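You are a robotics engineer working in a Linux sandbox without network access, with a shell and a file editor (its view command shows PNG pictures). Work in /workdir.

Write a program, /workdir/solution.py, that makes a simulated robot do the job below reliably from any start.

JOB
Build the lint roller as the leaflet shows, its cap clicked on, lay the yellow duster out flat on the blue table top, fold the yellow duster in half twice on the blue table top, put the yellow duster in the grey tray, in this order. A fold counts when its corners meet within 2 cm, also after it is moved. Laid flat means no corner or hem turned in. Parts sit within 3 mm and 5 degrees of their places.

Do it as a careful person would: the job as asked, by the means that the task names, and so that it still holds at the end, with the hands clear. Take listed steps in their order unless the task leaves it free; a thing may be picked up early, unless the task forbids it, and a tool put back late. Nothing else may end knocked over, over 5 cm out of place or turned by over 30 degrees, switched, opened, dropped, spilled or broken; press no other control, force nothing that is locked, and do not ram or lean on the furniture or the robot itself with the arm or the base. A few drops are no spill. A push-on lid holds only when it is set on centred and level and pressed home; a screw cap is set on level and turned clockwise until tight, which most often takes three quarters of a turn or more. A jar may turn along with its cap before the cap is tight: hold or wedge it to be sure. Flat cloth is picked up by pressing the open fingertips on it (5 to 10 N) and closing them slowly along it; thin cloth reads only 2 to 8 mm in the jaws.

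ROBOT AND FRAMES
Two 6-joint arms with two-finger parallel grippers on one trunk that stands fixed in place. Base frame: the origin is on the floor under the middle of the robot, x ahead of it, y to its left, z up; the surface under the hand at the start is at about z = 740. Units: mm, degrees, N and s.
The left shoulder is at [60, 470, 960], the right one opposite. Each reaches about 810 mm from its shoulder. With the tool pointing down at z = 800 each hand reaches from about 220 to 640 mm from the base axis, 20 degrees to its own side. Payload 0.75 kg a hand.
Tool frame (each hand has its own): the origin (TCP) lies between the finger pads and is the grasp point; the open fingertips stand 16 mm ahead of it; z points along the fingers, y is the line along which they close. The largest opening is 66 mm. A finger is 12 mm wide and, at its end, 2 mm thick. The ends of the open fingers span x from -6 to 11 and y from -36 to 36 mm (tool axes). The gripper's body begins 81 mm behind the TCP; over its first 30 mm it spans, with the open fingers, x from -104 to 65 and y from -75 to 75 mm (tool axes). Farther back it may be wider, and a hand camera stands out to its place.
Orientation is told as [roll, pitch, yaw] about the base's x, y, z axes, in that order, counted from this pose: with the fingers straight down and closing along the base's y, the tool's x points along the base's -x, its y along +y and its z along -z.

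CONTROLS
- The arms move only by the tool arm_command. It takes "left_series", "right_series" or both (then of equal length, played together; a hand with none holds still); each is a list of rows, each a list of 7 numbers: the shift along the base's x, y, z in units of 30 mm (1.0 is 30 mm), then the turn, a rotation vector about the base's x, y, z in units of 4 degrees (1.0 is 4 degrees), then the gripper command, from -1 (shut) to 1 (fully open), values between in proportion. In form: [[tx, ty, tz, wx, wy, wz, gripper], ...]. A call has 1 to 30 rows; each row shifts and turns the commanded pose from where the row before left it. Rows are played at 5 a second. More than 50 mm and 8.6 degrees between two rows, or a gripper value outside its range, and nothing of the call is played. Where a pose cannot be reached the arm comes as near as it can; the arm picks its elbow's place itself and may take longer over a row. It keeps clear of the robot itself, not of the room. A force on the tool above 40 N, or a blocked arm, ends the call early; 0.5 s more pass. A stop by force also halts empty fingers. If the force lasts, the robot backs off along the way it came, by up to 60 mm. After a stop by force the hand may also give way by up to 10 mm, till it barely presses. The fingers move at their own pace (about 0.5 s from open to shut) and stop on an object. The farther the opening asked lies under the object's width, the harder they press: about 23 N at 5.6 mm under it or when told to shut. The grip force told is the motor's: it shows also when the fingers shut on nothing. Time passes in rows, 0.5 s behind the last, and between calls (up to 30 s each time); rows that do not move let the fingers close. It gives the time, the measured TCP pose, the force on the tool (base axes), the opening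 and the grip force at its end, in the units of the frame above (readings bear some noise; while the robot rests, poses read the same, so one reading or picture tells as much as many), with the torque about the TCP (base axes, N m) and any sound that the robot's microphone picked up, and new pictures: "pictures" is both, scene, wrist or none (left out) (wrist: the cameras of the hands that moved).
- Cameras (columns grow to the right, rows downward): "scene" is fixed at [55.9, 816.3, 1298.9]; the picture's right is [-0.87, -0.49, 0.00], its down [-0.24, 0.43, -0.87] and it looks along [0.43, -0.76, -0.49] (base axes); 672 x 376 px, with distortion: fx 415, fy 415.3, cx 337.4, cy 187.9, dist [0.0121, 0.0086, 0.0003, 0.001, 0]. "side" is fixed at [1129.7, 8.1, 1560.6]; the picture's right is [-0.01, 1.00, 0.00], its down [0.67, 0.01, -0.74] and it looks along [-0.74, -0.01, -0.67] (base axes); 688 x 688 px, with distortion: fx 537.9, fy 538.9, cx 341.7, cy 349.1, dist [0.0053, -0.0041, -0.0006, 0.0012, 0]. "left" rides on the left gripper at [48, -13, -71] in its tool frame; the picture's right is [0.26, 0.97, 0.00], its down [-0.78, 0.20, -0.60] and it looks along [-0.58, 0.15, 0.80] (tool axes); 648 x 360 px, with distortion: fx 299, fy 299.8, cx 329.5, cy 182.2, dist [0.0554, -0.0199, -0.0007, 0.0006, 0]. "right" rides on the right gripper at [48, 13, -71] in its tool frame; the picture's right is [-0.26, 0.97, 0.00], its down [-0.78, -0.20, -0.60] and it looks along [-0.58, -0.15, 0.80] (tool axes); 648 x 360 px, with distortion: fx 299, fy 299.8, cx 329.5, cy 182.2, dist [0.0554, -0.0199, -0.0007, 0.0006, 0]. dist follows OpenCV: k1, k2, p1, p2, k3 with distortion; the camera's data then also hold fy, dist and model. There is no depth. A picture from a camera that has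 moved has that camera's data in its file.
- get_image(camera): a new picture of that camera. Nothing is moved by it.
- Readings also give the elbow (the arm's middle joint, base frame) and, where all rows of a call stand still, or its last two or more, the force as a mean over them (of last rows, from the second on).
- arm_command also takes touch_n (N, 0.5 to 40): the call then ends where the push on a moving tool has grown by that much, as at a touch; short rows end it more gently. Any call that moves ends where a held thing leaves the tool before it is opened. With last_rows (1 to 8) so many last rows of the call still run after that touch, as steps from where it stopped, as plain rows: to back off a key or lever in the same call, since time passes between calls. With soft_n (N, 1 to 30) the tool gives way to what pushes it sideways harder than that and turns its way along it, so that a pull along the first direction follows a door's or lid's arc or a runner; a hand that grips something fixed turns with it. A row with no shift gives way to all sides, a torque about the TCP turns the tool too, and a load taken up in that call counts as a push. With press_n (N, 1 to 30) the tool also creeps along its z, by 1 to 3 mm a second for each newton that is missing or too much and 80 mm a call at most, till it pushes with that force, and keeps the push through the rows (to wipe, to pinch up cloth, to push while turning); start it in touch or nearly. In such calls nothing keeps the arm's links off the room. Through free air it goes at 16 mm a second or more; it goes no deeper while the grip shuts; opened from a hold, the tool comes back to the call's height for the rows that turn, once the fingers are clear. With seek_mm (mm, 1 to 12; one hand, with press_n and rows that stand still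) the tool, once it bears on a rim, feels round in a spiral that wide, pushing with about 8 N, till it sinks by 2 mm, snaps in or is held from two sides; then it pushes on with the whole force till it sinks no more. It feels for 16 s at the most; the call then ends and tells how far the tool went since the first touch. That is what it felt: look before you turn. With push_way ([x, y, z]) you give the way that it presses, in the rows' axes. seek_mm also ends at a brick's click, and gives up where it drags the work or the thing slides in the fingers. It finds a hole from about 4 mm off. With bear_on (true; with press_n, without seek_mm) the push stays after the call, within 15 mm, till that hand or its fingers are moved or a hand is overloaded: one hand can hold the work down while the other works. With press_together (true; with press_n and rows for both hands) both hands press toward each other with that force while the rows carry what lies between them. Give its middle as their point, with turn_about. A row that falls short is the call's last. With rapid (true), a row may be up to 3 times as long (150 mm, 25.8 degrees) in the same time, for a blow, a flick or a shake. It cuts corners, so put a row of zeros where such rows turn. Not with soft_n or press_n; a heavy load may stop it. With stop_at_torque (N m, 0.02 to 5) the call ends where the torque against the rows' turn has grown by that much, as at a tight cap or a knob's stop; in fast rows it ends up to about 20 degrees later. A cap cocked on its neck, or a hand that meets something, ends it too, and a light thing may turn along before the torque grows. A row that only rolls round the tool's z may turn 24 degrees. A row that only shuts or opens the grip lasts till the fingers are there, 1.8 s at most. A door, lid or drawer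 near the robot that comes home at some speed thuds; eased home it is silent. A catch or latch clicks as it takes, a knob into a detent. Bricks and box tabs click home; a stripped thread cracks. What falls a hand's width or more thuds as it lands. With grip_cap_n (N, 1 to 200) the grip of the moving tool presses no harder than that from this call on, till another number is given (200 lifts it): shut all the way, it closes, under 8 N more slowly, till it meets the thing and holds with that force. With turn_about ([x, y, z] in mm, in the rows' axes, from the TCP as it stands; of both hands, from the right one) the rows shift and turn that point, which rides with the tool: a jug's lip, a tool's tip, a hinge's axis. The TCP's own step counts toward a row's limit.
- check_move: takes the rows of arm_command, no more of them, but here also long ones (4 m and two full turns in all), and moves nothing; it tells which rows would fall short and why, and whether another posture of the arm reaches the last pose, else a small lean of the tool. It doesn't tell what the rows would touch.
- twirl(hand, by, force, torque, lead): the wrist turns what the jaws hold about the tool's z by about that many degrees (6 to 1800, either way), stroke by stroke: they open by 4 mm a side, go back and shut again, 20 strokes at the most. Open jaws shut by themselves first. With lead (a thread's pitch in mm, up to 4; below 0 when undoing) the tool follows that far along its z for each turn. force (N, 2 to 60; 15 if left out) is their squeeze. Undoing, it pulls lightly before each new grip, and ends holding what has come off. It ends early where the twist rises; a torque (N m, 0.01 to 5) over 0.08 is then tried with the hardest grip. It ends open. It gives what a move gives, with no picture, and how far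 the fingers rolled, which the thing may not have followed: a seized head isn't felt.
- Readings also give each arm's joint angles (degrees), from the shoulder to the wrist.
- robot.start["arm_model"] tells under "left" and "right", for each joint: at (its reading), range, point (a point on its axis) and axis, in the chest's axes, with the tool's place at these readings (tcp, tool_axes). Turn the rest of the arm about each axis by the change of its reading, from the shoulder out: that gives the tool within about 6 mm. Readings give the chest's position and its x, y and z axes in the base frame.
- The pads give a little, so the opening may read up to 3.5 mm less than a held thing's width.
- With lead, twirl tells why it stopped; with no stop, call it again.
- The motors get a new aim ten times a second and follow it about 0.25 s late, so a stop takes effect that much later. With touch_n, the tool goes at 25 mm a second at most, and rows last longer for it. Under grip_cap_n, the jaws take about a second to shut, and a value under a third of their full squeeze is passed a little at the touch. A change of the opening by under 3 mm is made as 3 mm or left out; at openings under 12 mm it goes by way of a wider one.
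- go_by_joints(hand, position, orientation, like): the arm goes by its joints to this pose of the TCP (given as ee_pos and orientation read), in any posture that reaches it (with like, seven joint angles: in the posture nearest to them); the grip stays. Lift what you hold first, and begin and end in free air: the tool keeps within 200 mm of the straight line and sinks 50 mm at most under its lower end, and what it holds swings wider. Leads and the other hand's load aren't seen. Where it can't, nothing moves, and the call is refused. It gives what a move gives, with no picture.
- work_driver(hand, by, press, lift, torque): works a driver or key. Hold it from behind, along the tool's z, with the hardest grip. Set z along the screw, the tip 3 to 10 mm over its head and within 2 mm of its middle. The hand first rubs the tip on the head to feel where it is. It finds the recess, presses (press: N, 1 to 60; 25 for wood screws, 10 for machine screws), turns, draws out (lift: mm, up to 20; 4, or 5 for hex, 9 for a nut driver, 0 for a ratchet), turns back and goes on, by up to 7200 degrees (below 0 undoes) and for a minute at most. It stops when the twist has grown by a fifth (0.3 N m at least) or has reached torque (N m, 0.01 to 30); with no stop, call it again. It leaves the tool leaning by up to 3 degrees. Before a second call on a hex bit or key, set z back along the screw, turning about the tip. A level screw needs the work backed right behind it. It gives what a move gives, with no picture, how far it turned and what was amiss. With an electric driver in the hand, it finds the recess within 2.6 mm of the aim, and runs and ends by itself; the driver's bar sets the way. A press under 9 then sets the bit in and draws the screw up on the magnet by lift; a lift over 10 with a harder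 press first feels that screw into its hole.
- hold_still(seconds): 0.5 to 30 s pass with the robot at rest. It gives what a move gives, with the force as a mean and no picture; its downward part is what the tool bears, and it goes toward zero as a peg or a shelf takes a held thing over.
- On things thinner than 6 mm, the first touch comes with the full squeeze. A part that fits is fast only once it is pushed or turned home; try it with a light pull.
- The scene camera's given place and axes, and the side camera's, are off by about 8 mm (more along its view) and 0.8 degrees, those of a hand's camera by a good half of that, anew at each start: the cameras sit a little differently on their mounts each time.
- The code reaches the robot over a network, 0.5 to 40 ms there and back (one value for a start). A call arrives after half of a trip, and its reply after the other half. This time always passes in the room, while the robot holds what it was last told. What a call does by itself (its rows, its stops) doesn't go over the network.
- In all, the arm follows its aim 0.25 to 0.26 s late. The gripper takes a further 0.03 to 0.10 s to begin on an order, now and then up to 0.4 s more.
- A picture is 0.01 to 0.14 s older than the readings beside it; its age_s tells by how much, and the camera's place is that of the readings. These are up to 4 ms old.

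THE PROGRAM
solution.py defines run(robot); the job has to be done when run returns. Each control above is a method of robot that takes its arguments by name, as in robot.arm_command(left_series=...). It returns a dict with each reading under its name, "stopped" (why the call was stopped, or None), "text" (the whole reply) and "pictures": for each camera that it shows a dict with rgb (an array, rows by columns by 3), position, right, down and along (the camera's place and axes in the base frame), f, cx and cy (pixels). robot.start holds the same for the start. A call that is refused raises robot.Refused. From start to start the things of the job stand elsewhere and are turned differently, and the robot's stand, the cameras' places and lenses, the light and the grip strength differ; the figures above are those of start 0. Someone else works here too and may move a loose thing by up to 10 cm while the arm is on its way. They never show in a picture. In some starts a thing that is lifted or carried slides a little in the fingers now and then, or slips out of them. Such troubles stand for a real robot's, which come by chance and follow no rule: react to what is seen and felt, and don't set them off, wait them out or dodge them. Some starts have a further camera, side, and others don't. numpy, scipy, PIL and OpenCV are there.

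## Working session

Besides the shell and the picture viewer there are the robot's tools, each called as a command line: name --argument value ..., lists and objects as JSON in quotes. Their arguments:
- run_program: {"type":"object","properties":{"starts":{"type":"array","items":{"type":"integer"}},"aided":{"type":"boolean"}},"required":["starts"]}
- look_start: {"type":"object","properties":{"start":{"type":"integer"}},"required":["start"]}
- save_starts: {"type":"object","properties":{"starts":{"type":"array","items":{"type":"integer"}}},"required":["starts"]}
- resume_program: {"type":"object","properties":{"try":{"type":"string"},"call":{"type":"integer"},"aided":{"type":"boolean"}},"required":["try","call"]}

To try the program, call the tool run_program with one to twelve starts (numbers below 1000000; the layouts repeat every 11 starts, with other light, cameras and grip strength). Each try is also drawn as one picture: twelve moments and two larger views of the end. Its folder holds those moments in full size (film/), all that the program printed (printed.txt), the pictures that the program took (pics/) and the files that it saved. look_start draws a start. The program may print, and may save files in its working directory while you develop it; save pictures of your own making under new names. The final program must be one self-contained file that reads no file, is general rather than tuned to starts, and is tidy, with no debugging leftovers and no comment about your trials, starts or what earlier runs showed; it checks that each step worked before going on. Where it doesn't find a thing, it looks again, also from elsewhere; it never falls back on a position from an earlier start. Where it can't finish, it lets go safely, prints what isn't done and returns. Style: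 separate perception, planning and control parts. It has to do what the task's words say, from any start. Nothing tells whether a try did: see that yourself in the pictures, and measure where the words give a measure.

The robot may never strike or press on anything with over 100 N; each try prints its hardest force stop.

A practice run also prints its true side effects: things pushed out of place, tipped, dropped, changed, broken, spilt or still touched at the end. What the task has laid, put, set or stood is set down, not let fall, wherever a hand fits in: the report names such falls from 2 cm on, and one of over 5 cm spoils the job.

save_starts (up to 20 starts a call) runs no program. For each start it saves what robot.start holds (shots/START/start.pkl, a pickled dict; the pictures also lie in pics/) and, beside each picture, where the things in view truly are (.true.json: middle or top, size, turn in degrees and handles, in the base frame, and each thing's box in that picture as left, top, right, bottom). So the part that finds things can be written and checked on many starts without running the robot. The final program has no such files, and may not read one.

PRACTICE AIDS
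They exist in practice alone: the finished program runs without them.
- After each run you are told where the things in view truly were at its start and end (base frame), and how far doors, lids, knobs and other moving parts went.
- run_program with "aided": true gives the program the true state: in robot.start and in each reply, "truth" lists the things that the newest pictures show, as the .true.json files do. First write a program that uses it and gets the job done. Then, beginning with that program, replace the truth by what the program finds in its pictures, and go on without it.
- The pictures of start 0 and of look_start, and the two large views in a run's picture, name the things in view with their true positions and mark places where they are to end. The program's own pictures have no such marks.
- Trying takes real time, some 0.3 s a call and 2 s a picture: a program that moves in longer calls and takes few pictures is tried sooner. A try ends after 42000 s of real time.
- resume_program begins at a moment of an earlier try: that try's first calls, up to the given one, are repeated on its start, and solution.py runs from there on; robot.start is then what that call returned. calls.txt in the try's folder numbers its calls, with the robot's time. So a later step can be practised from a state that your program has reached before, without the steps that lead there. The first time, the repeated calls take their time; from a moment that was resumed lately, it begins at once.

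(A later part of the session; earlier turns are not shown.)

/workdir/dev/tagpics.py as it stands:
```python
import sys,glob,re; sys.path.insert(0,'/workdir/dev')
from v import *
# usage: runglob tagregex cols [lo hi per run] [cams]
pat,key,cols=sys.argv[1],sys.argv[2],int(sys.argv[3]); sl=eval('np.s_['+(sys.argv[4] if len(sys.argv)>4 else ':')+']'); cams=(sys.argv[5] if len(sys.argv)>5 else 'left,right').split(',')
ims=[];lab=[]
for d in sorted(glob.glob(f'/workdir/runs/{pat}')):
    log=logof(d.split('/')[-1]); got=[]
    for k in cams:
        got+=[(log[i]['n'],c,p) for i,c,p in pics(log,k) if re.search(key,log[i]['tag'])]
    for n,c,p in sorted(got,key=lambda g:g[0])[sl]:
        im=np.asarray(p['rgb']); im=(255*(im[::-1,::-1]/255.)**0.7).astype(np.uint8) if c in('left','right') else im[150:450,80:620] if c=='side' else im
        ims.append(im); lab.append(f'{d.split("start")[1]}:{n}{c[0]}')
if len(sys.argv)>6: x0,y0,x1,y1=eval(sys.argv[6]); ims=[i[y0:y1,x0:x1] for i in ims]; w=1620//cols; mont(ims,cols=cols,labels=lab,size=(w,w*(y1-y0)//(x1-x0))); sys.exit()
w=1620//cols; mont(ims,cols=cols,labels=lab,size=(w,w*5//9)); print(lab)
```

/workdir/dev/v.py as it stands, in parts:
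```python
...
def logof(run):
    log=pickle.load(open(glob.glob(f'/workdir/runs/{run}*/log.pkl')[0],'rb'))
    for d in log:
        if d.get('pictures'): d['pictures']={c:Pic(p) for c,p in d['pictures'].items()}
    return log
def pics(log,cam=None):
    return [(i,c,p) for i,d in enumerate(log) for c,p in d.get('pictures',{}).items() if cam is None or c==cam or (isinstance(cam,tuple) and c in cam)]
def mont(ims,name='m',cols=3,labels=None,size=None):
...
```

```bash
cd /workdir && python3 dev/tagpics.py '123_start1[12][0247]' 'take_packet/look/|put_in_tray/look/|out_by_stack/look/' 3 : right; sed -n '/=B/,$p' runs/123_start112/out.txt | cut -c1-200 | head -30; tail -42 runs/123_start122/out.txt | cut -c1-220
```

```text
['112:941r', '112:949r', '112:953r', '112:994r', '112:1002r', '112:1006r', '114:841r', '114:849r', '114:853r', '117:1017r', '117:1025r', '117:1029r', '120:999r', '120:1007r', '120:1011r']
[980] t=1346 rt=4432 =B
[985] t=1350 rt=4437 RECT (175.0, 175.0) sides [163.4 193.4 180.5 167.9] faults [6.  3.9] [[501, -324, 754], [496, -325, 746], [491, -300, 745], [494, -321, 752]] open 0.25 top 770.0 
[985] t=1350 rt=4437 GAPS [ 4.  5.  8. 21. 25. 26.]
[993] t=1363 rt=4497 level right 1.2:-75 0.4:-30 -0.4:-11
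[995] t=1364 rt=4506 pressed [ 466.2 -335.7  749.8] 0.0 [[505, -323, 746], [499, -324, 745], [494, -299, 745], [499, -318, 745]] open 0.25 top 770.0 
[995] t=1364 rt=4506 GAPS [ 6.  6.  8. 20. 25. 26.] rel [[6, -7, 1], [0, -8, 0], [-5, 17, 0], [0, -2, 0]]
[997] t=1369 rt=4566   gathered [3.7] [array([ 462.9, -338. ,  750.1])]
[1003] t=1373 rt=4595 scooped 3.7 [ 463.  -338.   757.4] [[484, -347, 752], [482, -347, 752], [504, -304, 757], [481, -339, 749]] open 0.24 top 777.0 
[1003] t=1373 rt=4595 GAPS [ 2.  8.  9. 42. 47. 48.] rel [[-4, -13, 0], [-6, -13, 0], [16, 30, 4], [-7, -5, -4]]
[1007] t=1383 rt=4657 in [470.6 -66.6 756.5] [[492, -74, 751], [490, -73, 749], [424, -297, 764], [488, -65, 749]] open 0.21 top 792.0 
[1007] t=1383 rt=4657 GAPS [  2.   8.  10. 233. 234. 241.] rel [[18, 53, -2], [16, 54, -4], [-50, -170, 11], [14, 62, -4]]
[1015] t=1393 rt=4731 opened 27.5 [480.8 -52.9 746.2] [[505, -50, 754], [502, -54, 745], [420, -297, 764], [501, -47, 746]] open 0.23 top 791.0 
[1015] t=1393 rt=4731 GAPS [  5.   5.   7. 256. 261. 263.] rel [[23, 62, 2], [20, 58, -7], [-62, -185, 12], [19, 65, -6]]
[1019] t=1399 rt=4778 level right 1.8:-31 1.5:-34 0.8:-17 0.1:-13
[1022] t=1401 rt=4799 opened 55.8 [483.2 -49.  745.5] [[499, -50, 756], [497, -59, 741], [421, -298, 769], [498, -45, 753]] open 0.23 top 791.0 
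[1022] t=1401 rt=4799 GAPS [  5.   9.  14. 251. 260. 264.] rel [[20, 63, 1], [18, 54, -14], [-58, -185, 14], [19, 68, -2]]
[1028] t=1406 rt=4832 =SWEPT [[498, -49, 753], [492, -62, 741], [426, -298, 769], [491, -45, 752]] open 0.23 top 791.0 
[1028] t=1406 rt=4832 GAPS [  8.  14.  17. 245. 259. 261.] rel [[21, 64, -1], [15, 52, -13], [-51, -184, 15], [14, 68, -2]]
[1029] t=1406 rt=4833 =END [[498, -49, 753], [492, -62, 741], [426, -298, 769], [491, -45, 752]] open 0.23 top 791.0 
[1029] t=1406 rt=4833 GAPS [  8.  14.  17. 245. 259. 261.] rel [[21, 64, -1], [15, 52, -13], [-51, -184, 15], [14, 68, -2]]
[1031] t=1409 rt=4836 closeup
[1031] t=1409 rt=4836 =A
[1037] t=1418 rt=4844 tray [ 438. -390.  770.] 0
[1042] t=1425 rt=4850 RECT (175.0, 175.0) sides [156.1 252.4 160.7 273.3] faults [86.7 40.8] [[498, -49, 753], [492, -62, 741], [426, -298, 769], [491, -45, 752]] open 0.23 top 791.0 
[1042] t=1425 rt=4850 GAPS [  8.  14.  17. 245. 259. 261.]
Traceback (most recent call last):
  File "solution.py", line 2697, in transports
    note('=A'); put_in_tray(rig,centre)
                ~~~~~~~~~~~^^^^^^^^^^^^
  File "solution.py", line 2537, in put_in_tray
[535] t=607 rt=930   guide handle 0.82 92 [2.7 1.3 0.7 0.1 0. ]
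[535] t=607 rt=930   guide handle 0.82 92 [0.  0.2 0.  0.  0. ]
[535] t=607 rt=930   guide roll 0.87 124 [-1.  -0.4  0.8 -0.1 -0. ]
[535] t=607 rt=931 across 0.52 99 [ 1.1 -0.   0.3 -0.  -0.  -0. ]
[550] t=619 rt=945   guide handle 0.81 92 [ 2.8  1.5  0.6  0.2 -0. ]
[550] t=619 rt=945   guide handle 0.82 92 [0.1 0.3 0.  0.  0. ]
[550] t=619 rt=945   guide roll 0.87 124 [-1.1 -0.4  0.8 -0.1 -0. ]
[550] t=619 rt=945 across 0.31 103 [-2.7  0.  -3.6  0.  -1.4  0. ]
[557] t=625 rt=954 lined [  0.1   2.5 229.9] [ -0.1   4.6 223.6] [  0.1   2.9 219.2] [ -0.5   2.6 216.8] [  0.1   3.7 216.2] [  0.6   2.9 215.3] [  0.6   2.  215.3] [  0.5   3.7 213.8] [ -0.9   2.4 213.4] [  0.9   1.8 21
[562] t=628 rt=964 ENTER cover False [  1.3   3.1 207.3] [  2.    3.3 207. ] [  2.    3.3 206.9] [  2.8   3.2 206.8] [  1.9   2.6 206.5]
[567] t=634 rt=975 along 0.03 [-0.   0.2  0.  -0.3  0.   0. ] 52.7
[567] t=634 rt=975 stand 0.0 0 [ 1.3  0.4 -0.  -0.   0.3]
[568] t=635 rt=977   guide handle 0.81 92 [ 2.4  1.6  0.4  0.1 -0.1]
[568] t=635 rt=977   guide handle 0.81 92 [ 0.1  0.2  0.   0.  -0. ]
[568] t=635 rt=977   guide roll 0.85 123 [-1.  -0.5  0.9 -0.1 -0. ]
[568] t=635 rt=977 across 0.54 99 [ 0.8  0.1  0.4  0.1 -0.2  0. ]
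[584] t=648 rt=993   guide handle 0.8 92 [ 2.4  1.6  0.4  0.1 -0.1]
[584] t=648 rt=993   guide handle 0.8 92 [ 0.2  0.2  0.   0.  -0. ]
[584] t=648 rt=993   guide roll 0.9 124 [-1.1 -0.4  0.8 -0.1 -0. ]
[584] t=648 rt=994 across 0.22 102 [-3.2  0.  -3.1  0.  -0.4  0. ]
[592] t=655 rt=1003 lined [ -0.   -1.8 231. ] [  1.6  -4.7 226.8] [  0.5  -2.6 222.1] [ -0.9  -3.7 215.9] [ -2.4  -2.4 212.5] [  3.   -3.7 216.3] [ -0.5  -2.2 211.1] [ -0.5  -5.7 211.7] [  1.   -2.  211.7] [ -1.2  -2.8 2
[597] t=658 rt=1012 ENTER cover False [  0.2  -3.1 207.1] [  1.1  -3.4 207. ] [  1.7  -3.6 206.9] [  2.6  -3.9 206.8] [  2.9  -4.2 206.6]
[602] t=664 rt=1022 along 0.01 [-0.  -0.   0.  -0.4  0.  -0. ] 52.7
[602] t=664 rt=1022 stand 0.0 0 [ 0.5  0.2 -0.  -0.2  1.2]
[603] t=665 rt=1024   guide handle 0.8 92 [ 2.2  1.6  0.5  0.1 -0.1]
[603] t=665 rt=1024   guide handle 0.81 92 [ 0.2  0.1 -0.   0.  -0. ]
[603] t=665 rt=1024   guide roll 0.85 124 [-1.  -0.5  0.9 -0.1 -0. ]
[603] t=665 rt=1024 across 0.49 100 [ 1.5 -0.1 -0.7 -0.1 -0.   0. ]
[613] t=673 rt=1034   guide handle 0.8 92 [ 2.3  1.7  0.5  0.1 -0.1]
[613] t=673 rt=1035   guide handle 0.8 92 [ 0.2  0.2  0.   0.  -0. ]
[613] t=673 rt=1035   guide roll 0.88 123 [-1.  -0.4  0.8 -0.1 -0. ]
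[613] t=673 rt=1035 across 0.15 103 [-4.2  0.   0.2 -0.  -0.1 -0. ]
[619] t=678 rt=1042 lined [  0.6  -0.4 234.3] [ -0.7  -0.3 229.1] [  1.1   1.5 224.9] [ -0.2   0.5 217.7] [  0.3   0.3 216.6] [ -0.2  -0.2 215.6] [  0.1  -0.2 214.9] [ -0.7  -0.5 210.9] [  0.1   2.7 209.7] [ -1.3  -2.3 2
[624] t=682 rt=1052 ENTER cover False [  1.4   1.4 207. ] [  2.   -0.9 206.8] [  2.7  -1.  206.6] [  2.9  -1.3 206.6] [  3.5  -2.  206.8]
Trying again: the cover doesn't go onto the handle.
Traceback (most recent call last):
  File "solution.py", line 1922, in build_roller
    find_again(rig, PARTS[index:])
    ~~~~~~~~~~^^^^^^^^^^^^^^^^^^^^
  File "solution.py", line 1631, in find_again
    raise Failure("can't find the " + " and the ".join(sorted(missing)) + " standing on the table")
<run_path>.Failure: can't find the cover standing on the table
```

View /workdir/view/m.png

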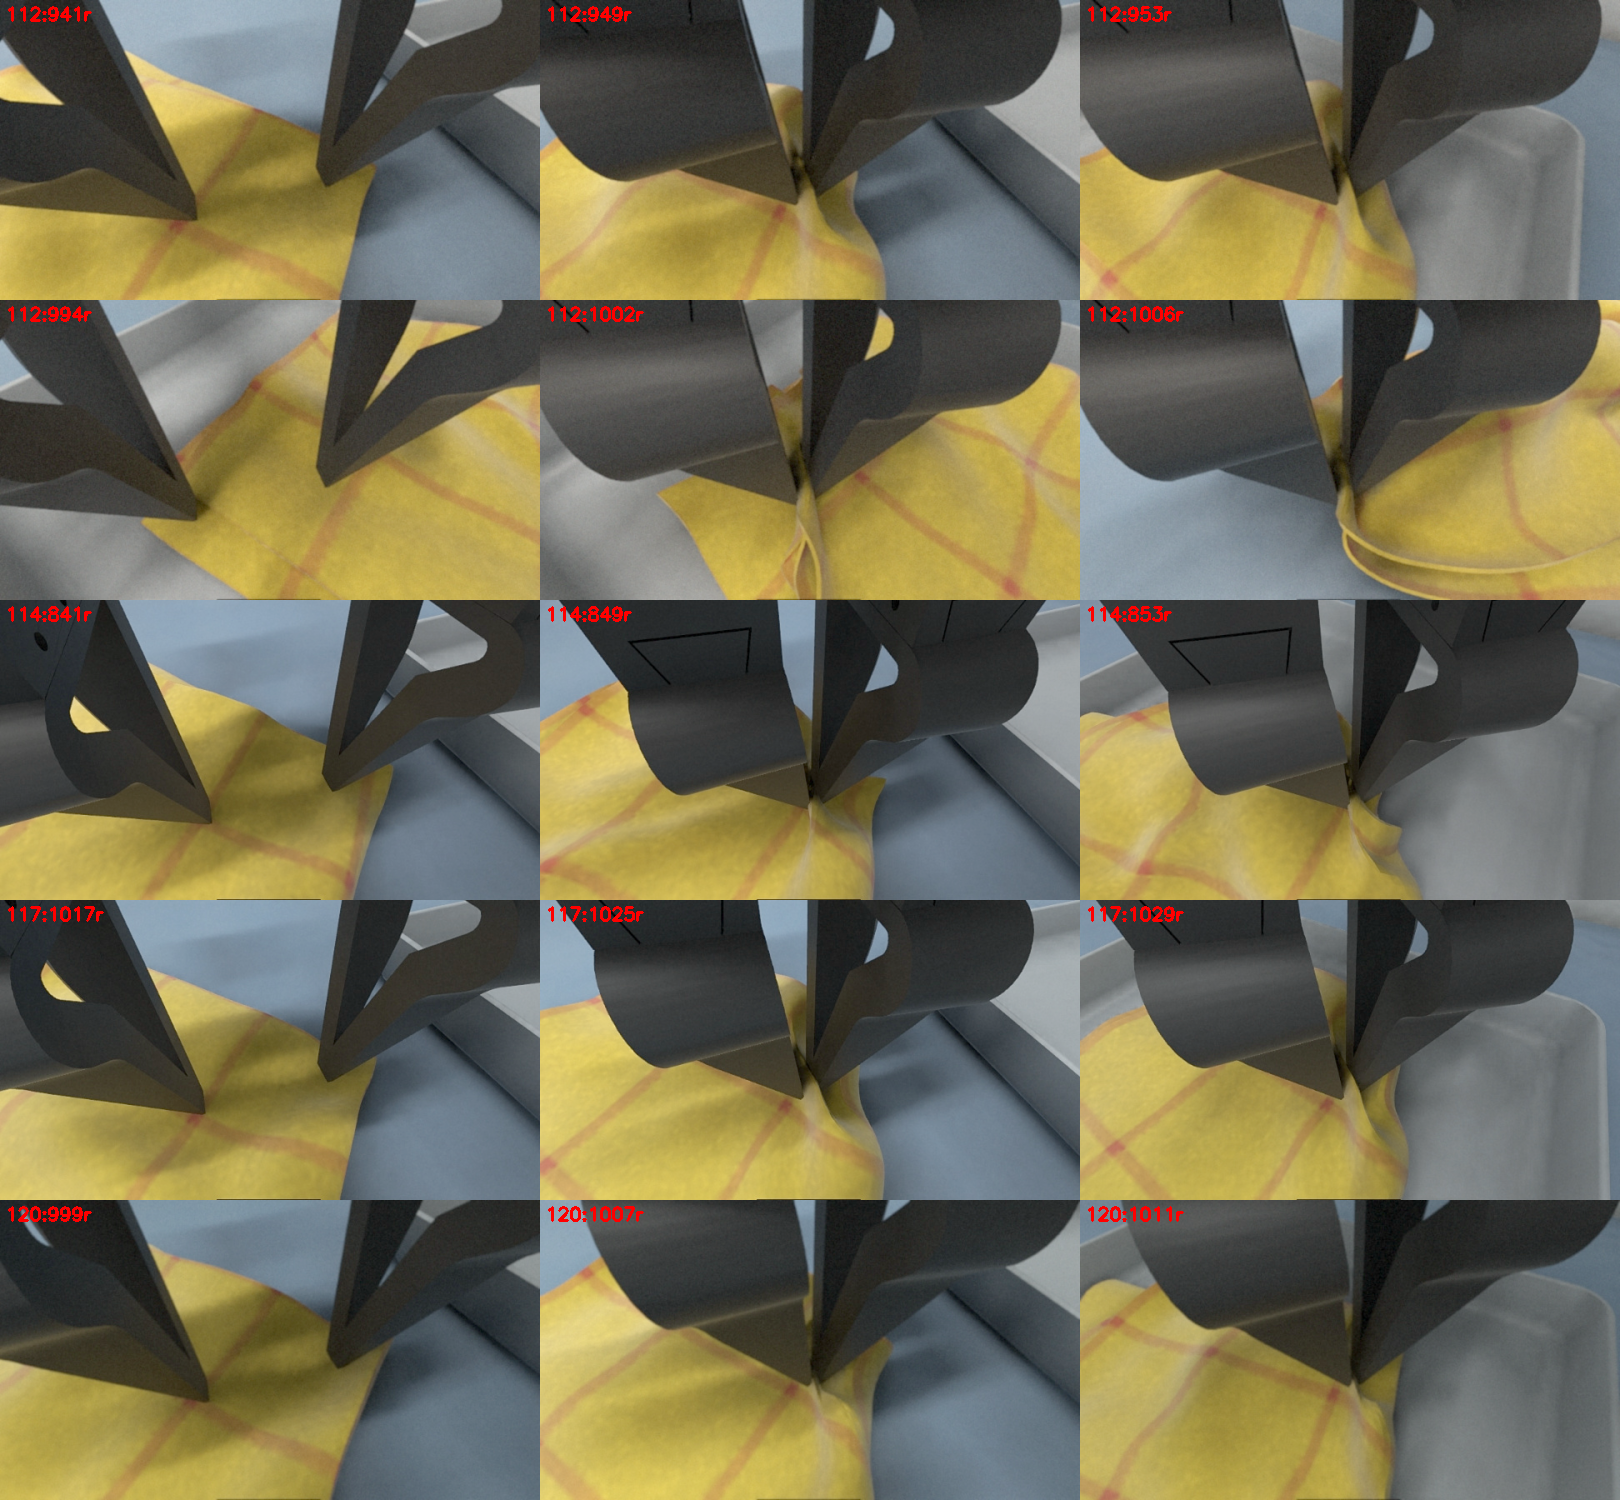

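```bash
cd /workdir && sed -n '/checkpoint cap/,$p' runs/123_start122/out.txt | grep -v guide | cut -c1-170 | head -32; python3 - <<'E'
import sys; sys.path.insert(0,'/workdir/dev')
from v import *
import re
log=logof('123_start122'); n0=int(re.search(r'\[(\d+)\].*checkpoint cap',open('/workdir/runs/123_start122/out.txt').read())[1])
P=[(log[i]['n'],c,p) for i,c,p in pics(log) if log[i]['n']>n0][:12]
mont([(255*(p['rgb'][::-1,::-1]/255.)**0.7).astype(np.uint8) for n,c,p in P],cols=3,labels=[f'{n}{c[0]}' for n,c,p in P],size=(540,300))
E
cat src/b_vision.py src/c_scene.py src/g_survey.py
```

```text
[347] t=419 rt=604 checkpoint cap
{'cap': ([540.0, 275.0, 951.0], 0), 'stand': ([540.0, 275.0, 849.0], 0)}
[349] t=423 rt=608 grasp cover 26 -97 [  24.3   28.5  118.6   64.9   40.5 -126.9]
[351] t=431 rt=614 sight cover 0.97 175 [ 0.3 -0.8 -0.4]
[359] t=440 rt=622 width 54.1 10.5 [ 1.4 -1.5  0.6]
[359] t=440 rt=622 placing 30 -10
[362] t=446 rt=630 along 0.67 [ 0.   0.3 -0.1  0.5  0.1  0. ] 53.8
[362] t=446 rt=630 stand 0.0 0 [ 0.1 -0.  -0.1  0.5  0.1]
[367] t=456 rt=652 along 0.05 [-0.   0.7  0.   0.   0.  -0. ] 52.9
[367] t=456 rt=652 stand 0.0 0 [-0.9  0.1  0.1  0.   6. ]
[368] t=457 rt=655 across 0.28 100 [-0.9  0.1  1.3  0.1 -1.1  0. ]
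[382] t=470 rt=689 across 0.14 102 [ 0.4  0.  -0.6 -0.  -2.4 -0. ]
[386] t=474 rt=701 lined [  0.5  -0.1 226.8] [  3.1  -0.6 224.7] [  2.    0.4 222.3] [  0.6  -0.3 220.5] [  0.4  -1.4 217.6] [  1.1  -0.7 217.2] [ -0.1   0.2 216.4] [ -1.
[391] t=478 rt=713 ENTER cover False [  1.   -0.5 207.4] [  1.9  -0.8 207.1] [  2.6  -1.2 207. ] [  3.   -1.1 206.9] [  3.1  -1.3 206.8]
[396] t=484 rt=725 along 0.03 [ 0.   0.9  0.   0.2 -0.   0. ] 52.7
[396] t=484 rt=725 stand 0.0 0 [ 0.5  0.2 -0.  -0.2  1.6]
[397] t=485 rt=727 across 0.48 103 [ 3.7  0.  -2.  -0.  -4.5 -0. ]
[408] t=494 rt=739 across 0.06 102 [-1.1  0.  -0.1 -0.  -2.1 -0. ]
[412] t=498 rt=744 lined [  1.    0.5 232.4] [ -0.5  -0.1 227.6] [ -0.4  -0.2 222.9] [ -0.4  -0.5 219.7] [  0.4   1.3 215.2] [ -0.4  -0.9 214.7] [  0.1   1.6 213.8] [  0.
[417] t=501 rt=755 ENTER cover False [  0.9   0.9 207.3] [  1.7  -0.6 207.3] [  2.9  -0.9 207.1] [  3.2  -1.4 207.1] [  2.1  -0.2 207.1]
[422] t=507 rt=763 along 0.03 [ 0.   0.5 -0.  -0.   0.  -0. ] 52.7
[422] t=507 rt=763 stand 0.0 0 [ 0.9  0.3  0.  -0.   0.4]
[423] t=508 rt=765 across 0.47 102 [ 4.7 -0.  -2.4 -0.  -4.8 -0. ]
[431] t=515 rt=775 across 0.18 102 [-3.6  0.   0.6 -0.  -0.6 -0. ]
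[434] t=518 rt=779 lined [ -0.9   1.5 230.6] [  0.    2.4 225.1] [ -0.    0.7 219.6] [ -0.4   2.2 217.2] [ -0.6   1.5 215.4] [  0.8   2.2 211.9] [  0.6  -0.9 210.4] [ -0.
[439] t=522 rt=788 ENTER cover False [  0.    2.4 207.6] [  0.5   2.8 207.5] [  1.9   1.8 207.2] [  3.    0.6 207.1] [  2.    1.1 207.2]
[444] t=527 rt=796 along 0.03 [ 0.   0.5  0.   0.1 -0.  -0. ] 52.7
[444] t=527 rt=796 stand 0.0 0 [ 1.   0.3 -0.   0.  -0.4]
[445] t=528 rt=799 across 0.54 100 [ 0.9  0.   0.2  0.  -1.2  0. ]
[458] t=539 rt=814 across 0.24 102 [-3.   0.  -3.9  0.  -0.4 -0. ]
[461] t=542 rt=817 lined [ -2.   -0.8 228.5] [ -0.   -0.9 223.1] [ -0.3  -3.  217. ] [  0.6  -0.1 216.3] [ -0.4  -0.9 215.4] [  0.4  -3.  216.3] [  1.1  -1.1 215.7] [ -0.
[467] t=546 rt=827 ENTER cover False [  0.4  -2.2 207.4] [  0.9  -2.7 207.3] [  1.7  -4.  207.2] [  3.   -1.8 207. ] [  4.3  -1.9 206.8] [  2.6  -1.1 207. ]


# ======================================================================================
# Perception: pictures, outlines and calibration
# ======================================================================================

def soft(value, low, high):
    """A ramp from 0 at low to 1 at high."""
    return np.clip((value - low) / (high - low), 0, 1).astype(np.float32)


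def crispness(image):
    """How strong the edges come out in a picture for its sharpness and brightness; 1 is usual."""
    grey, near = image.mean(2), np.ones((7, 7), np.uint8)
    slope = np.hypot(*np.gradient(grey))
    contrast = cv2.morphologyEx(grey, cv2.MORPH_GRADIENT, near)
    on_edges = (contrast > 35) & (slope >= 0.9 * cv2.dilate(slope, near))
    if on_edges.sum() < 50:
        return 1.0
    return float(np.clip(np.median(slope[on_edges] / contrast[on_edges]) * np.median(grey[grey > 75]) / 58, 0.55, 1.0))


class View:
    """A picture of a hand's camera, with the arm's readings at that moment."""

    def __init__(self, arm, picture, reply):
        self.arm = arm
        self.q, self.told = arm.reading(reply)
        self.opening = reply[arm.hand + "_grip_width"]
        self.play = np.zeros(6)
        self.rgb = np.asarray(picture["rgb"])
        self.smooth = cv2.GaussianBlur(self.rgb.astype(np.float32), (0, 0), 0.6)
        self.matrix = np.array([[picture["f"], 0, picture["cx"]],
                                [0, picture.get("fy", picture["f"]), picture["cy"]], [0, 0, 1.0]])
        self.distortion = np.array(picture.get("dist", np.zeros(5)), float)
        self.crispness = crispness(self.smooth)
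        self.refresh()

    def refresh(self):
        """Take the arm's newest calibration over."""
        self.tool = self.arm.corrected(self.q, self.told, self.play)
        self.camera = self.tool @ self.arm.mount
        self.free = np.zeros(self.rgb.shape[:2], bool)
        self.free[4:-3, 3:-3] = True
        self.mask_fingers(self.tool, self.opening)

    def mask(self, blocks):
        """Leave out the pixels that convex blocks cover."""
        mask = np.zeros(self.free.shape, np.uint8)
        for block in blocks:
            ahead = block[self.camera.to_local(block)[:, 2] > 5]
            if len(ahead) >= 3:
                corners = np.clip(self.project(ahead), -4e3, 4e3)
                cv2.fillConvexPoly(mask, cv2.convexHull(corners.astype(np.int32)), 1)
        self.free &= cv2.dilate(mask, np.ones((7, 7), np.uint8)) == 0

    def mask_fingers(self, tool, opening):
        self.mask([tool.to_world(block) for block in finger_blocks(opening)])

    def project(self, points, camera=None):
        local = (camera or self.camera).to_local(points)
        depth = np.maximum(local[..., 2], 1e-2)
        x, y = local[..., 0] / depth, local[..., 1] / depth
        k1, k2, p1, p2, k3 = self.distortion
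        r2 = np.minimum(x * x + y * y, 1.8)
        gain = 1 + r2 * (k1 + r2 * (k2 + r2 * k3))
        xy = np.clip(x * y, -1, 1)
        u = x * gain + 2 * p1 * xy + p2 * (r2 + 2 * np.minimum(x * x, 2))
        v = y * gain + 2 * p2 * xy + p1 * (r2 + 2 * np.minimum(y * y, 2))
        return np.stack([u, v], -1) * np.diag(self.matrix)[:2] + self.matrix[:2, 2]

    def rays(self, pixels):
        flat = cv2.undistortPoints(np.asarray(pixels, float).reshape(-1, 1, 2), self.matrix, self.distortion)
        return unit(np.column_stack([flat.reshape(-1, 2), np.ones(len(flat))]) @ self.camera.R.T)

    def on_level(self, pixels, z):
        """Where the pixels' rays meet the level z."""
        rays = self.rays(pixels)
        return self.camera.p + rays * ((z - self.camera.p[2]) / np.minimum(rays[:, 2], -0.05))[:, None]

    def sample(self, image, pixels):
        """The image's values at the pixels (rows by columns by 2), zero outside."""
        pixels = np.clip(pixels, -50, 2000).astype(np.float32)
        return cv2.remap(image, pixels[..., 0], pixels[..., 1], cv2.INTER_LINEAR)

    def shows(self, pixels):
        column, row = np.clip(np.round(pixels), 0, np.array(self.free.shape[::-1]) - 1).astype(int).T
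        return self.free[row, column].T

    @property
    def colours(self):
        """How well each pixel fits each of the colours of the job, from 0 to 1."""
        if not hasattr(self, "_colours"):
            red, green, blue = np.moveaxis(np.log(self.smooth + 8), 2, 0)
            light, cool = (red + green + blue) / 3, blue - red
            table = self.free & (cool > 0.15) & (blue > green + 0.05) & (light > 3.9)
            if table.sum() > 2000:
                # Under a blue cast, grey things look bluish too, but less so than the table.
                table &= cool > np.percentile(cool[table], 88) - 0.16
                light, cool = light - np.median(light[table]), cool - np.median(cool[table])
            else:
                light, cool = light - 4.85, cool - 0.4
            plain = soft(np.abs(red - green), 0.3, 0.2) * soft(np.abs(blue - green), 0.4, 0.25)
            self._colours = {
                "table": soft(cool, -0.28, -0.16) * soft(blue - green, 0.0, 0.06) * soft(light, -0.95, -0.7),
                "dark": soft(light, -0.24, -0.48),
                "grey": plain * soft(cool, -0.08, -0.2) * soft(light, -0.5, -0.25),
                "white": plain * soft(cool, -0.15, -0.28) * soft(light, -0.05, 0.2),
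                "teal": soft(green - red, 0.35, 0.55) * soft(blue - green, 0.2, 0.08),
                "orange": soft(red - green, 0.22, 0.34) * soft(green - blue, 0.2, 0.35) * soft(light, -1.1, -0.7),
                "yellow": soft(red + green - 2 * blue, 0.35, 0.85) * soft(light, -2.0, -1.6),
                "lit": soft(light, -0.75, -0.55),
            }
        return self._colours

    def edges(self, pixels, normals, reach, plain):
        """The best edge along each normal: its pixel, and its strength from 0 to 1.

        Where plain is set, the surface behind the normal is even, so the first edge from there counts most.
        """
        steps = np.arange(-reach - 1, reach + 1.01, 0.5)
        line = pixels[:, None] + steps[None, :, None] * normals[:, None]
        along = (normals[:, ::-1] * [-1, 1])[:, None]
        profile = sum(self.sample(self.smooth, line + k * along) for k in (-1, 0, 1)) / 3
        slope = norm(profile[:, 2:] - profile[:, :-2])
        before, here, after = slope[:, :-2], slope[:, 1:-1], slope[:, 2:]
        merit = np.sqrt(here) * (here >= before) * (here >= after) * np.exp(-0.78 * (steps[2:-2] / reach) ** 2)
        passed = np.maximum.accumulate(np.pad(slope, ((0, 0), (4, 0)))[:, :merit.shape[1]], 1)
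        best = np.arange(len(pixels)), (merit / (1 + plain[:, None] * (passed / 15) ** 2)).argmax(1)
        a, b, c = before[best], here[best], after[best]
        offset = steps[2:-2][best[1]] + 0.5 * np.clip(0.5 * (a - c) / np.minimum(a - 2 * b + c, -1e-6), -1, 1)
        return pixels + offset[:, None] * normals, soft(b / self.crispness, 4, 16) * (merit[best] > 0)


# Model points (in the frame of their owner) and the edges that were found for them.
Match = namedtuple("Match", "points pixels normals weights")


def match_edges(view, pose, points, tangents, reach, camera=None):
    pixels = view.project(pose.to_world(points), camera)
    normals = unit(view.project(pose.to_world(points + 0.1 * tangents), camera) - pixels)[:, ::-1] * [1, -1]
    if not len(points):
        return Match(points, pixels, normals, np.zeros(0))
    found, weights = view.edges(pixels, normals, reach, (np.abs(tangents[:, 2]) > 0.99) & (norm(points[:, :2]) > 12))
    return Match(points, found, normals, weights)


def misfit(view, pose, match, camera=None):
    """How far the model's points lie from their edges, in pixels."""
    return np.sum((view.project(pose.to_world(match.points), camera) - match.pixels) * match.normals, 1)


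def calibrate_mount(view):
    """Find where the camera sits on the hand from the straight edges of the open fingers."""
    points, tangents = [], []
    for side in (-1, 1):
        def corner(x, y, z):
            return np.array([x, side * (view.opening / 2 + y), z])
        for a, b, share in ((corner(-0.9, 0, 15.4), corner(8.7, 0, 15.4), np.linspace(0.15, 0.85, 10)),
                            (corner(-0.9, 0, 15.4), corner(-17.2, 4.4, -30), np.linspace(0.03, 0.8, 25)),
                            (corner(8.7, 2.2, 15.4), corner(18.0, 21.4, -30), np.linspace(0.03, 0.8, 25))):
            points.append(a + share[:, None] * (b - a))
            tangents.append(np.tile(unit(b - a), (len(share), 1)))
    points, tangents = np.vstack(points), np.vstack(tangents)
    tool, nominal = Pose(np.zeros(3), np.eye(3)), Arm(view.arm.hand).mount
    value = view.smooth.max(2)
    dark = cv2.morphologyEx((value < 0.42 * np.median(value[:100])).astype(np.uint8), cv2.MORPH_OPEN, np.ones((3, 3)))
    distance = np.minimum(sum(cv2.distanceTransform(m, cv2.DIST_L2, 3) for m in (dark, 1 - dark)), 10)
    shifts = np.mgrid[-14:15:1.5, -12:13:1.5, -14:15:2.0].reshape(3, -1).T
    pixels = view.project(points[None] - shifts[:, None], nominal)
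    start = nominal.shifted(shifts[view.sample(10 - distance, pixels).mean(1).argmax()])
    step, spread = nominal.step_to(start), np.array([4, 4, 4, 0.3, 0.3, 0.3])
    for reach in (8, 5, 3, 2):
        match = match_edges(view, tool, points, tangents, reach, nominal.nudged(step))
        step = least_squares(lambda s: np.r_[match.weights * misfit(view, tool, match, nominal.nudged(s)),
                                             0.3 * s / spread], step, loss="cauchy", f_scale=reach / 3).x
    fits = np.abs(misfit(view, tool, match, nominal.nudged(step))) < 0.7
    if np.mean(fits * match.weights) < 0.6:
        return False
    view.arm.mount = nominal.nudged(step)
    view.refresh()
    return True


def hidden_by(body, eye, points):
    """Which of the points the body hides from the eye."""
    origin = body.pose.to_local(eye)
    ray = body.pose.to_local(points) - origin
    ray[:, 2] += 1e-9
    a, b = np.sum(ray[:, :2] ** 2, 1) + 1e-12, ray[:, :2] @ origin[:2]
    hidden = np.zeros(len(points), bool)
    for radius, bottom, top, sides in SHAPES[body.name].prisms:
        square = b * b - a * (origin[:2] @ origin[:2] - (radius - (0.9 if sides else 0.3)) ** 2)
        root = np.sqrt(np.maximum(square, 0))
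        ends = (np.array([[bottom + 0.2], [top - 0.2]]) - origin[2]) / ray[:, 2]
        enter = np.maximum.reduce([(-b - root) / a, ends.min(0), np.zeros_like(a)])
        leave = np.minimum.reduce([(-b + root) / a, ends.max(0), np.ones_like(a)])
        hidden |= (square > 0) & (leave > enter)
    return hidden


def outline(view, body, others=(), flats=False):
    """The visible points of a body's outline and their tangents, in the body's frame.

    With flats, a ten-sided prism is known to have flats that face the body's y axis.
    """
    shape, eye = SHAPES[body.name], body.pose.to_local(view.camera.p)
    points, tangents = [], []
    rims = [(r, h, sides) for r, *ends, sides in shape.prisms for h in ends if r > 6 or h == ends[0]]
    for radius, height, sides in rims + [(r, h, 0) for r, h in shape.circles]:
        count = int(np.clip(600 * radius / norm(eye - height * UP), 12, 90))
        angle = (np.arange(count) + 0.5) * 360 / count
        facing = (angle // 36 + 0.5) * 36 if sides and flats else angle
        if sides and flats:
            radius = 0.97 * radius / np.cos(np.radians(angle - facing))
        points.append(np.column_stack([*(radius * toward(angle)), np.full(count, height)]))
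        tangents.append(np.column_stack([*toward(facing + 90), np.zeros(count)]))
    for radius, bottom, top, sides in shape.prisms:
        if top - bottom > 8 and norm(eye[:2]) > 1.2 * radius:
            heights = np.linspace(bottom + 2, top - 2, int((top - bottom) / 3))
            for side in (-1, 1):
                angle = heading(eye) + side * np.degrees(np.arccos(radius / norm(eye[:2])))
                place = 1.02 * radius * toward(round(angle / 36) * 36) if sides and flats else radius * toward(angle)
                points.append(np.array([at_height(place, h) for h in heights]))
                tangents.append(np.tile(-side * UP, (len(heights), 1)))
    points, tangents = np.vstack(points), np.vstack(tangents)
    world = body.pose.to_world(points)
< truncated lines 260-308 >
...name, moved(step)), float(found.mean()), match)
LAST=np.zeros(7) #D


# What shows around a standing thing's axis at the height of its plainest face:
# rings (inner radius, outer radius) with the colour that is there, or with "-" isn't.
LOOKS = {
    "stand": (101.2, [(11, 25, "teal"), (32, 37, "-teal")]),
    "ring": (12, [(8, 14, "dark"), (21, 27, "-dark"), (21, 27, "table")]),
    "drum": (88, [(0, 3.5, "dark"), (8, 15, "grey"), (8, 15, "-dark")]),
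    "roll": (100, [(0, 17, "dark"), (20.8, 22.6, "white")]),
    "cap": (6, [(0, 19, "teal"), (27, 32, "-teal"), (27, 32, "table")]),
    "cover": (125, [(0, 24, "orange"), (30, 34, "-orange")]),
}


def level_grid(low, high, z, pitch):
    """Points on a level, pitch apart: rows along x, columns along y."""
    xs, ys = (np.arange(a, b, pitch) for a, b in zip(low, high))
    return np.stack([*np.meshgrid(xs, ys, indexing="ij"), np.full((len(xs), len(ys)), z)], -1)


def find_standing(view, name, low, high, spread):
    """The fits of the best places, within a rectangle, at which the thing may stand."""
    height, rings = LOOKS[name]
    grid = level_grid(np.subtract(low, 40), np.add(high, 40), TABLE_Z + height, 1.5)
    pixels = view.project(grid)
    seen = view.sample(view.free.astype(np.float32), pixels)
    radius = 1.5 * norm(np.moveaxis(np.mgrid[-25:26, -25:26], 0, -1))
    score = np.ones(seen.shape, np.float32)
    for inner, outer, colour in rings:
        kernel = ((radius >= inner) & (radius <= outer)).astype(np.float32)
        kernel /= kernel.sum()
        value = view.sample(view.colours[colour.lstrip("-")], pixels)
        value = 1 - value if colour[0] == "-" else value
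        cover = cv2.filter2D(seen, -1, kernel, borderType=cv2.BORDER_CONSTANT)
        share = cv2.filter2D(value * seen, -1, kernel, borderType=cv2.BORDER_CONSTANT) / np.maximum(cover, 0.75)
        # At the table's edge, only half of what is round a thing is table.
        score *= soft(share, 0.0, 0.45) if colour == "table" else share
    if name == "cover":
        light = view.sample(np.log(view.smooth[..., 1] + 8), pixels)
        top, rim = (((radius > a) & (radius < b)).astype(np.float32) for a, b in ((21, 26), (29, 34)))
        score *= soft(cv2.filter2D(light, -1, top / top.sum() - rim / rim.sum()), -0.3, 0.3)
    fits = []
    for _ in range(3):
        row, column = np.unravel_index(score.argmax(), score.shape)
        if score[row, column] < 0.2:
            break
        fit = fit_body(view, Body(name, upright(grid[row, column])), spread, pivot=height)
        if len(fit.match.points) >= 25:
            fits.append(fit._replace(quality=fit.quality * min(1.0, 0.4 + score[row, column])))
        cv2.circle(score, (int(column), int(row)), 14, 0, -1)
    return sorted(fits, key=lambda fit: -fit.quality)


def face_centre(body):
    return body.pose.to_world(LOOKS[body.name][0] * UP)


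def agreeing(sightings, within):
    """Of (view, fit) pairs, the best group that tells one place, one fit a view."""
    best, best_weight = [], 0.0
    for _, seed in sightings:
        group = {}
        for view, fit in sorted(sightings, key=lambda pair: pair[1].quality):
            if norm(face_centre(fit.body) - face_centre(seed.body)) < within:
                group[view] = fit
        weight = sum(fit.quality ** 3 for fit in group.values())
        if weight > best_weight:
            best, best_weight = list(group.items()), weight
    return best


def calibrate_joints(arms, sightings):
    """Solve for the joints' offsets and the places of the things that the views show.

    sightings maps a thing's name to its (view, fit) pairs. Returns the things as bodies.
    """
    views = list({view: None for pairs in sightings.values() for view, _ in pairs})
    places = {name: np.median([face_centre(fit.body)[:2] for _, fit in pairs], 0) for name, pairs in sightings.items()}
    matches = {(view, name): fit.match for name, pairs in sightings.items() for view, fit in pairs}
    index, count = {}, 0
    for key, size in [(arm, 6) for arm in arms] + [(view, 6) for view in views] + [(name, 2) for name in places]:
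        index[key], count = np.arange(count, count + size), count + size
    priors = {arm: np.array([0.6, 0.6, 0.6, 2, 2, 3]) for arm in arms}
    priors.update({view: np.array([0.1, 0.1, 0.1, 0.15, 0.15, 0.2]) for view in views})
    for tolerance in (40, 15, 6, 3, 1.5, 1, 0.7, 0.7):
        bodies = {name: Body(name, upright(xy)) for name, xy in places.items()}
        normal, gradient = 1e-6 * np.eye(count), np.zeros(count)
        for key, spread in priors.items():
            normal[index[key], index[key]] += spread ** -2.0
            gradient[index[key]] += (key.play if key in views else key.offsets) / spread ** 2
        for view in views:
            varied = [view.arm.corrected(view.q, view.told, view.play + 0.01 * e) @ view.arm.mount for e in np.eye(6)]
            for name, body in bodies.items():
                if (view, name) not in matches:
                    continue
                if tolerance <= 1:
                    matches[view, name] = match_body(view, body, 2.5, [b for b in bodies.values() if b is not body])
                match = matches[view, name]
                error = misfit(view, body.pose, match)
                by_joint = [misfit(view, body.pose, match, camera) for camera in varied]
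                by_place = [misfit(view, body.pose.shifted(0.01 * e), match) for e in np.eye(3)[:2]]
                slope = (np.column_stack(2 * by_joint + by_place) - error[:, None]) / 0.01
                weight = match.weights / (1 + (error / tolerance) ** 2) / (1 + 0.3 * tolerance) ** 2
                rows = np.r_[index[view.arm], index[view], index[name]]
                normal[np.ix_(rows, rows)] += slope.T @ (weight[:, None] * slope)
                gradient[rows] += slope.T @ (weight * error)
        step = -np.linalg.solve(normal, gradient)
        for arm in arms:
            arm.offsets = arm.offsets + step[index[arm]]
        for view in views:
            view.play = view.play + step[index[view]]
            view.refresh()
        places = {name: xy + step[index[name]] for name, xy in places.items()}
    return {name: Body(name, upright(xy)) for name, xy in places.items()}


# ======================================================================================
# Perception: the things on the table
# ======================================================================================

PARTS_AREA = (180, -250), (700, 560)
LEAFLET_SIZE = (195, 420, 265)
LEAFLET_LEAN = 36
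TRAY_SIZE, TRAY_RIM, TRAY_FLOOR = 250, 770.0, 744.0


def find_parts(views, name, low, high, spread=(4, 4, 3, 1.5, 1.5, 1)):
    """The (view, fit) pairs that agree on where a standing thing is."""
    sightings = [(view, fit) for view in views for fit in find_standing(view, name, low, high, spread)
                 if fit.quality > 0.45]
    group = agreeing(sightings, 4.5 * spread[0])
    return group if any(fit.quality > 0.6 for _, fit in group) else []


def others_than(bodies, *names):
    return [body for name, body in bodies.items() if name not in names]


def sight(bodies, view, name):
    """A standing part as the view shows it at or near its known place, or None."""
    known = bodies[name]
    near = find_standing(view, name, known.pose.p[:2] - 60, known.pose.p[:2] + 60, (3, 3, 2, 1, 1, 1))
    guesses = [Body(name, known.pose.shifted([x, y, 0])) for x, y in product((0, -5, 5), repeat=2)]
    fits = [fit_body(view, body, (2, 2, 2, 0.7, 0.7, 1), 8, others_than(bodies, name))
            for body in guesses + [fit.body for fit in near if fit.quality > 0.4]]
    best = max(fits, key=lambda fit: fit.quality * (len(fit.match.points) >= 25))
    note('sight',name,round(best.quality,2),len(best.match.points),best.body.pose.p-known.pose.p) #D
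    if best.quality < 0.55 or len(best.match.points) < 25:
        return None
    return Body(name, Pose(best.body.pose.p, np.eye(3)))


def still_there(bodies, view, name):
    fit = fit_body(view, bodies[name], (2, 2, 1.5, 0.5, 0.5, 1), 4, others_than(bodies, name))
    return fit.quality > 0.6 and len(fit.match.points) >= 25


def fit_held(view, body, spread, others=(), search=True):
    """Fit a part in the fingers, which close along its y axis; it may have slid or turned between them."""
    def fit(x=0, z=0, turn=0, wider=0.0):
        return fit_body(view, body, spread + wider * np.array([1, 0, 1, 0, 2, 0]), 6 if search else 4, others,
                        flats=True, pivot=HOLDS[body.name].height, start=[x, 0, z, 0, turn, 0], swell=0.3)

    near = fit()
    if near.quality > 0.66 or not search:
        return near
    far = max((fit(*start, wider=6.0) for start in product((-6, 0, 6), (-12, -6, 0, 6), (-12, 0, 12))),
              key=lambda fit: fit.quality * (len(fit.match.points) > 0.7 * len(near.match.points)))
    return far if far.quality > max(near.quality + 0.12, 0.6) else near


def contrast_map(views, colour, grid):
    """From 1 where the views show the colour at the grid's points to -1 where they show the table."""
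    total, count = np.zeros(grid.shape[:2], np.float32), 0.5
    for view in views:
        pixels = view.project(grid)
        total += view.sample((view.colours[colour] - view.colours["table"]) * view.free, pixels)
        count = count + view.sample(view.free.astype(np.float32), pixels)
    return total / count


def find_patch(views, colour, low, high, z, inside, around, turns):
    """The pose at which a rectangle shows a colour and the rest of a larger one shows the table.

    The rectangles are (lowest x, highest x, half the width in y) in the pose's own frame.
    """
    pitch = 4.0
    grid = level_grid(low, high, z, pitch)
    contrast = contrast_map(views, colour, grid)
    offsets = np.moveaxis(np.mgrid[-62:63, -62:63], 0, -1) * pitch
    best = 0.45, None
    for turn in turns:
        x, y = offsets @ toward(turn), np.abs(offsets @ toward(turn + 90))
        core, whole = ((x > a) & (x < b) & (y < c) for a, b, c in (inside, around))
        kernel = core / core.sum() - (whole & ~core) / (whole & ~core).sum()
        score = cv2.filter2D(contrast, -1, kernel.astype(np.float32), borderType=cv2.BORDER_CONSTANT)
        if score.max() > best[0]:
            best = score.max(), Pose(grid.reshape(-1, 3)[score.argmax()], rot([0, 0, turn]))
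    return best[1]


def find_leaflet(views):
    """The middle of the foot of the leaflet's face, with x pointing away from the robot."""
    half = LEAFLET_SIZE[1] / 2
    return find_patch(views, "white", (380, -250), (850, 750), TABLE_Z,
                      (0, 30, half), (-30, 30, half + 20), range(-30, 31, 2))


def find_tray(views):
    """The middle of the tray at the height of its rim."""
    half = TRAY_SIZE / 2
    return find_patch(views, "grey", (150, -750), (750, -50), TRAY_RIM,
                      (-half, half, half), (-half - 25, half + 25, half + 25), range(-44, 45, 2))


def find_table_front(views):
    """The x at which the table begins."""
    grid = level_grid((140, -300), (420, 300), TABLE_Z, 2.0)
    table, seen = np.zeros((2, len(grid)))
    for view in views:
        pixels = view.project(grid)
        table += view.sample(view.colours["table"] * view.free, pixels).sum(1)
        seen += view.sample(view.free.astype(np.float32), pixels).sum(1)
    return grid[np.cumsum(table / np.maximum(seen, 1) - 0.25).argmin(), 0, 0]


# ======================================================================================
# The job: looking round
# ======================================================================================

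def looking(x, y, z, azimuth, lean):
    return Pose(np.array([x, y, z], float), tool_axes(azimuth, lean))


PARKED = {"left": looking(300, 470, 1080, 0, 0), "right": looking(300, -440, 1080, 0, 0)}
PART_VIEWS = {
    "left": [looking(330, 240, 1080, 0, 0), looking(370, 170, 1050, -10, -19), looking(320, 100, 1040, -50, -8),
             looking(370, 120, 1050, 55, -5), looking(370, 290, 1070, 0, -24), looking(380, 400, 1060, -25, -20),
             looking(430, 420, 1050, -95, 0), looking(280, 360, 1040, -15, 12)],
    "right": [looking(340, 0, 1050, 75, 15), looking(410, 0, 1010, 95, 18), looking(300, -20, 1010, 95, 5),
              looking(330, -60, 1060, 30, 5)],
}
TRAY_VIEWS = [looking(380, -300, 1080, 0, -15), looking(380, -420, 1080, 0, -20), looking(400, -280, 1070, -70, -10)]
SECOND_TRAY_VIEWS = [looking(430, -520, 1080, -40, -10), looking(470, -330, 1080, 0, 0), looking(400, -200, 1080, 0, -15)]
SECOND_VIEWS = [looking(450, 330, 1060, 0, -15), looking(430, 130, 1050, -30, 0), looking(330, 330, 1050, -100, -15),
                looking(330, 150, 1050, 70, -15), looking(350, 60, 1030, -60, 0)]


def tour(rig, hand, poses):
    views = []
    for pose in poses:
        rig.travel(hand, pose)
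        views.append(rig.look(hand))
    return views


def park(rig, hands=HANDS):
    """Take the hands out of the way; one that the other arm has held up goes on afterward."""
    for hand in 2 * list(hands):
        if norm(rig.pose(hand).p - PARKED[hand].p) > 45 or rig.openings[hand] != OPEN:
            rig.travel(hand, PARKED[hand], opening=OPEN)


def locate_tray(rig):
    """Find the tray where it stands now."""
    views = []
    for poses in (TRAY_VIEWS, SECOND_TRAY_VIEWS):
        views += tour(rig, "right", poses)
        tray = find_tray(views)
        if tray is not None:
            note('tray',tray.p,round(heading(tray.R[:,0]))) #D
            rig.scene.tray = tray
            return
    if rig.scene.tray is None:
        raise Failure("can't find the tray")


def survey(rig):
    """Calibrate the arms and their cameras, and find everything on the table."""
    scene = rig.scene
    tray_views = tour(rig, "right", TRAY_VIEWS)
    views = tour(rig, "left", PART_VIEWS["left"])
    rig.travel("left", PARKED["left"])
    views += tour(rig, "right", PART_VIEWS["right"])
    rig.travel("right", PARKED["right"])
    for arm in rig.arms.values():
        if not any(calibrate_mount(view) for view in tray_views + views if view.arm is arm):
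            print(f"The {arm.hand} camera keeps its nominal place: the fingers don't show well.")
    for view in tray_views + views:
        view.refresh()
    sightings = {name: find_parts(views, name, *PARTS_AREA, spread=(10, 10, 10, 3, 3, 1)) for name in LOOKS}
    if min(map(len, sightings.values())) < 2:
        views += tour(rig, "left", SECOND_VIEWS)
        sightings = {name: find_parts(views, name, *PARTS_AREA, spread=(10, 10, 10, 3, 3, 1)) for name in LOOKS}
    if not sightings["stand"]:
        raise Failure("can't find the roller's handle")
    scene.bodies = calibrate_joints(rig.arms.values(), {name: pairs for name, pairs in sightings.items() if pairs})
    for view in tray_views + views:
        view.refresh()
    scene.leaflet, scene.tray = find_leaflet(views), find_tray(tray_views)
    scene.front = find_table_front(tray_views + views)
```

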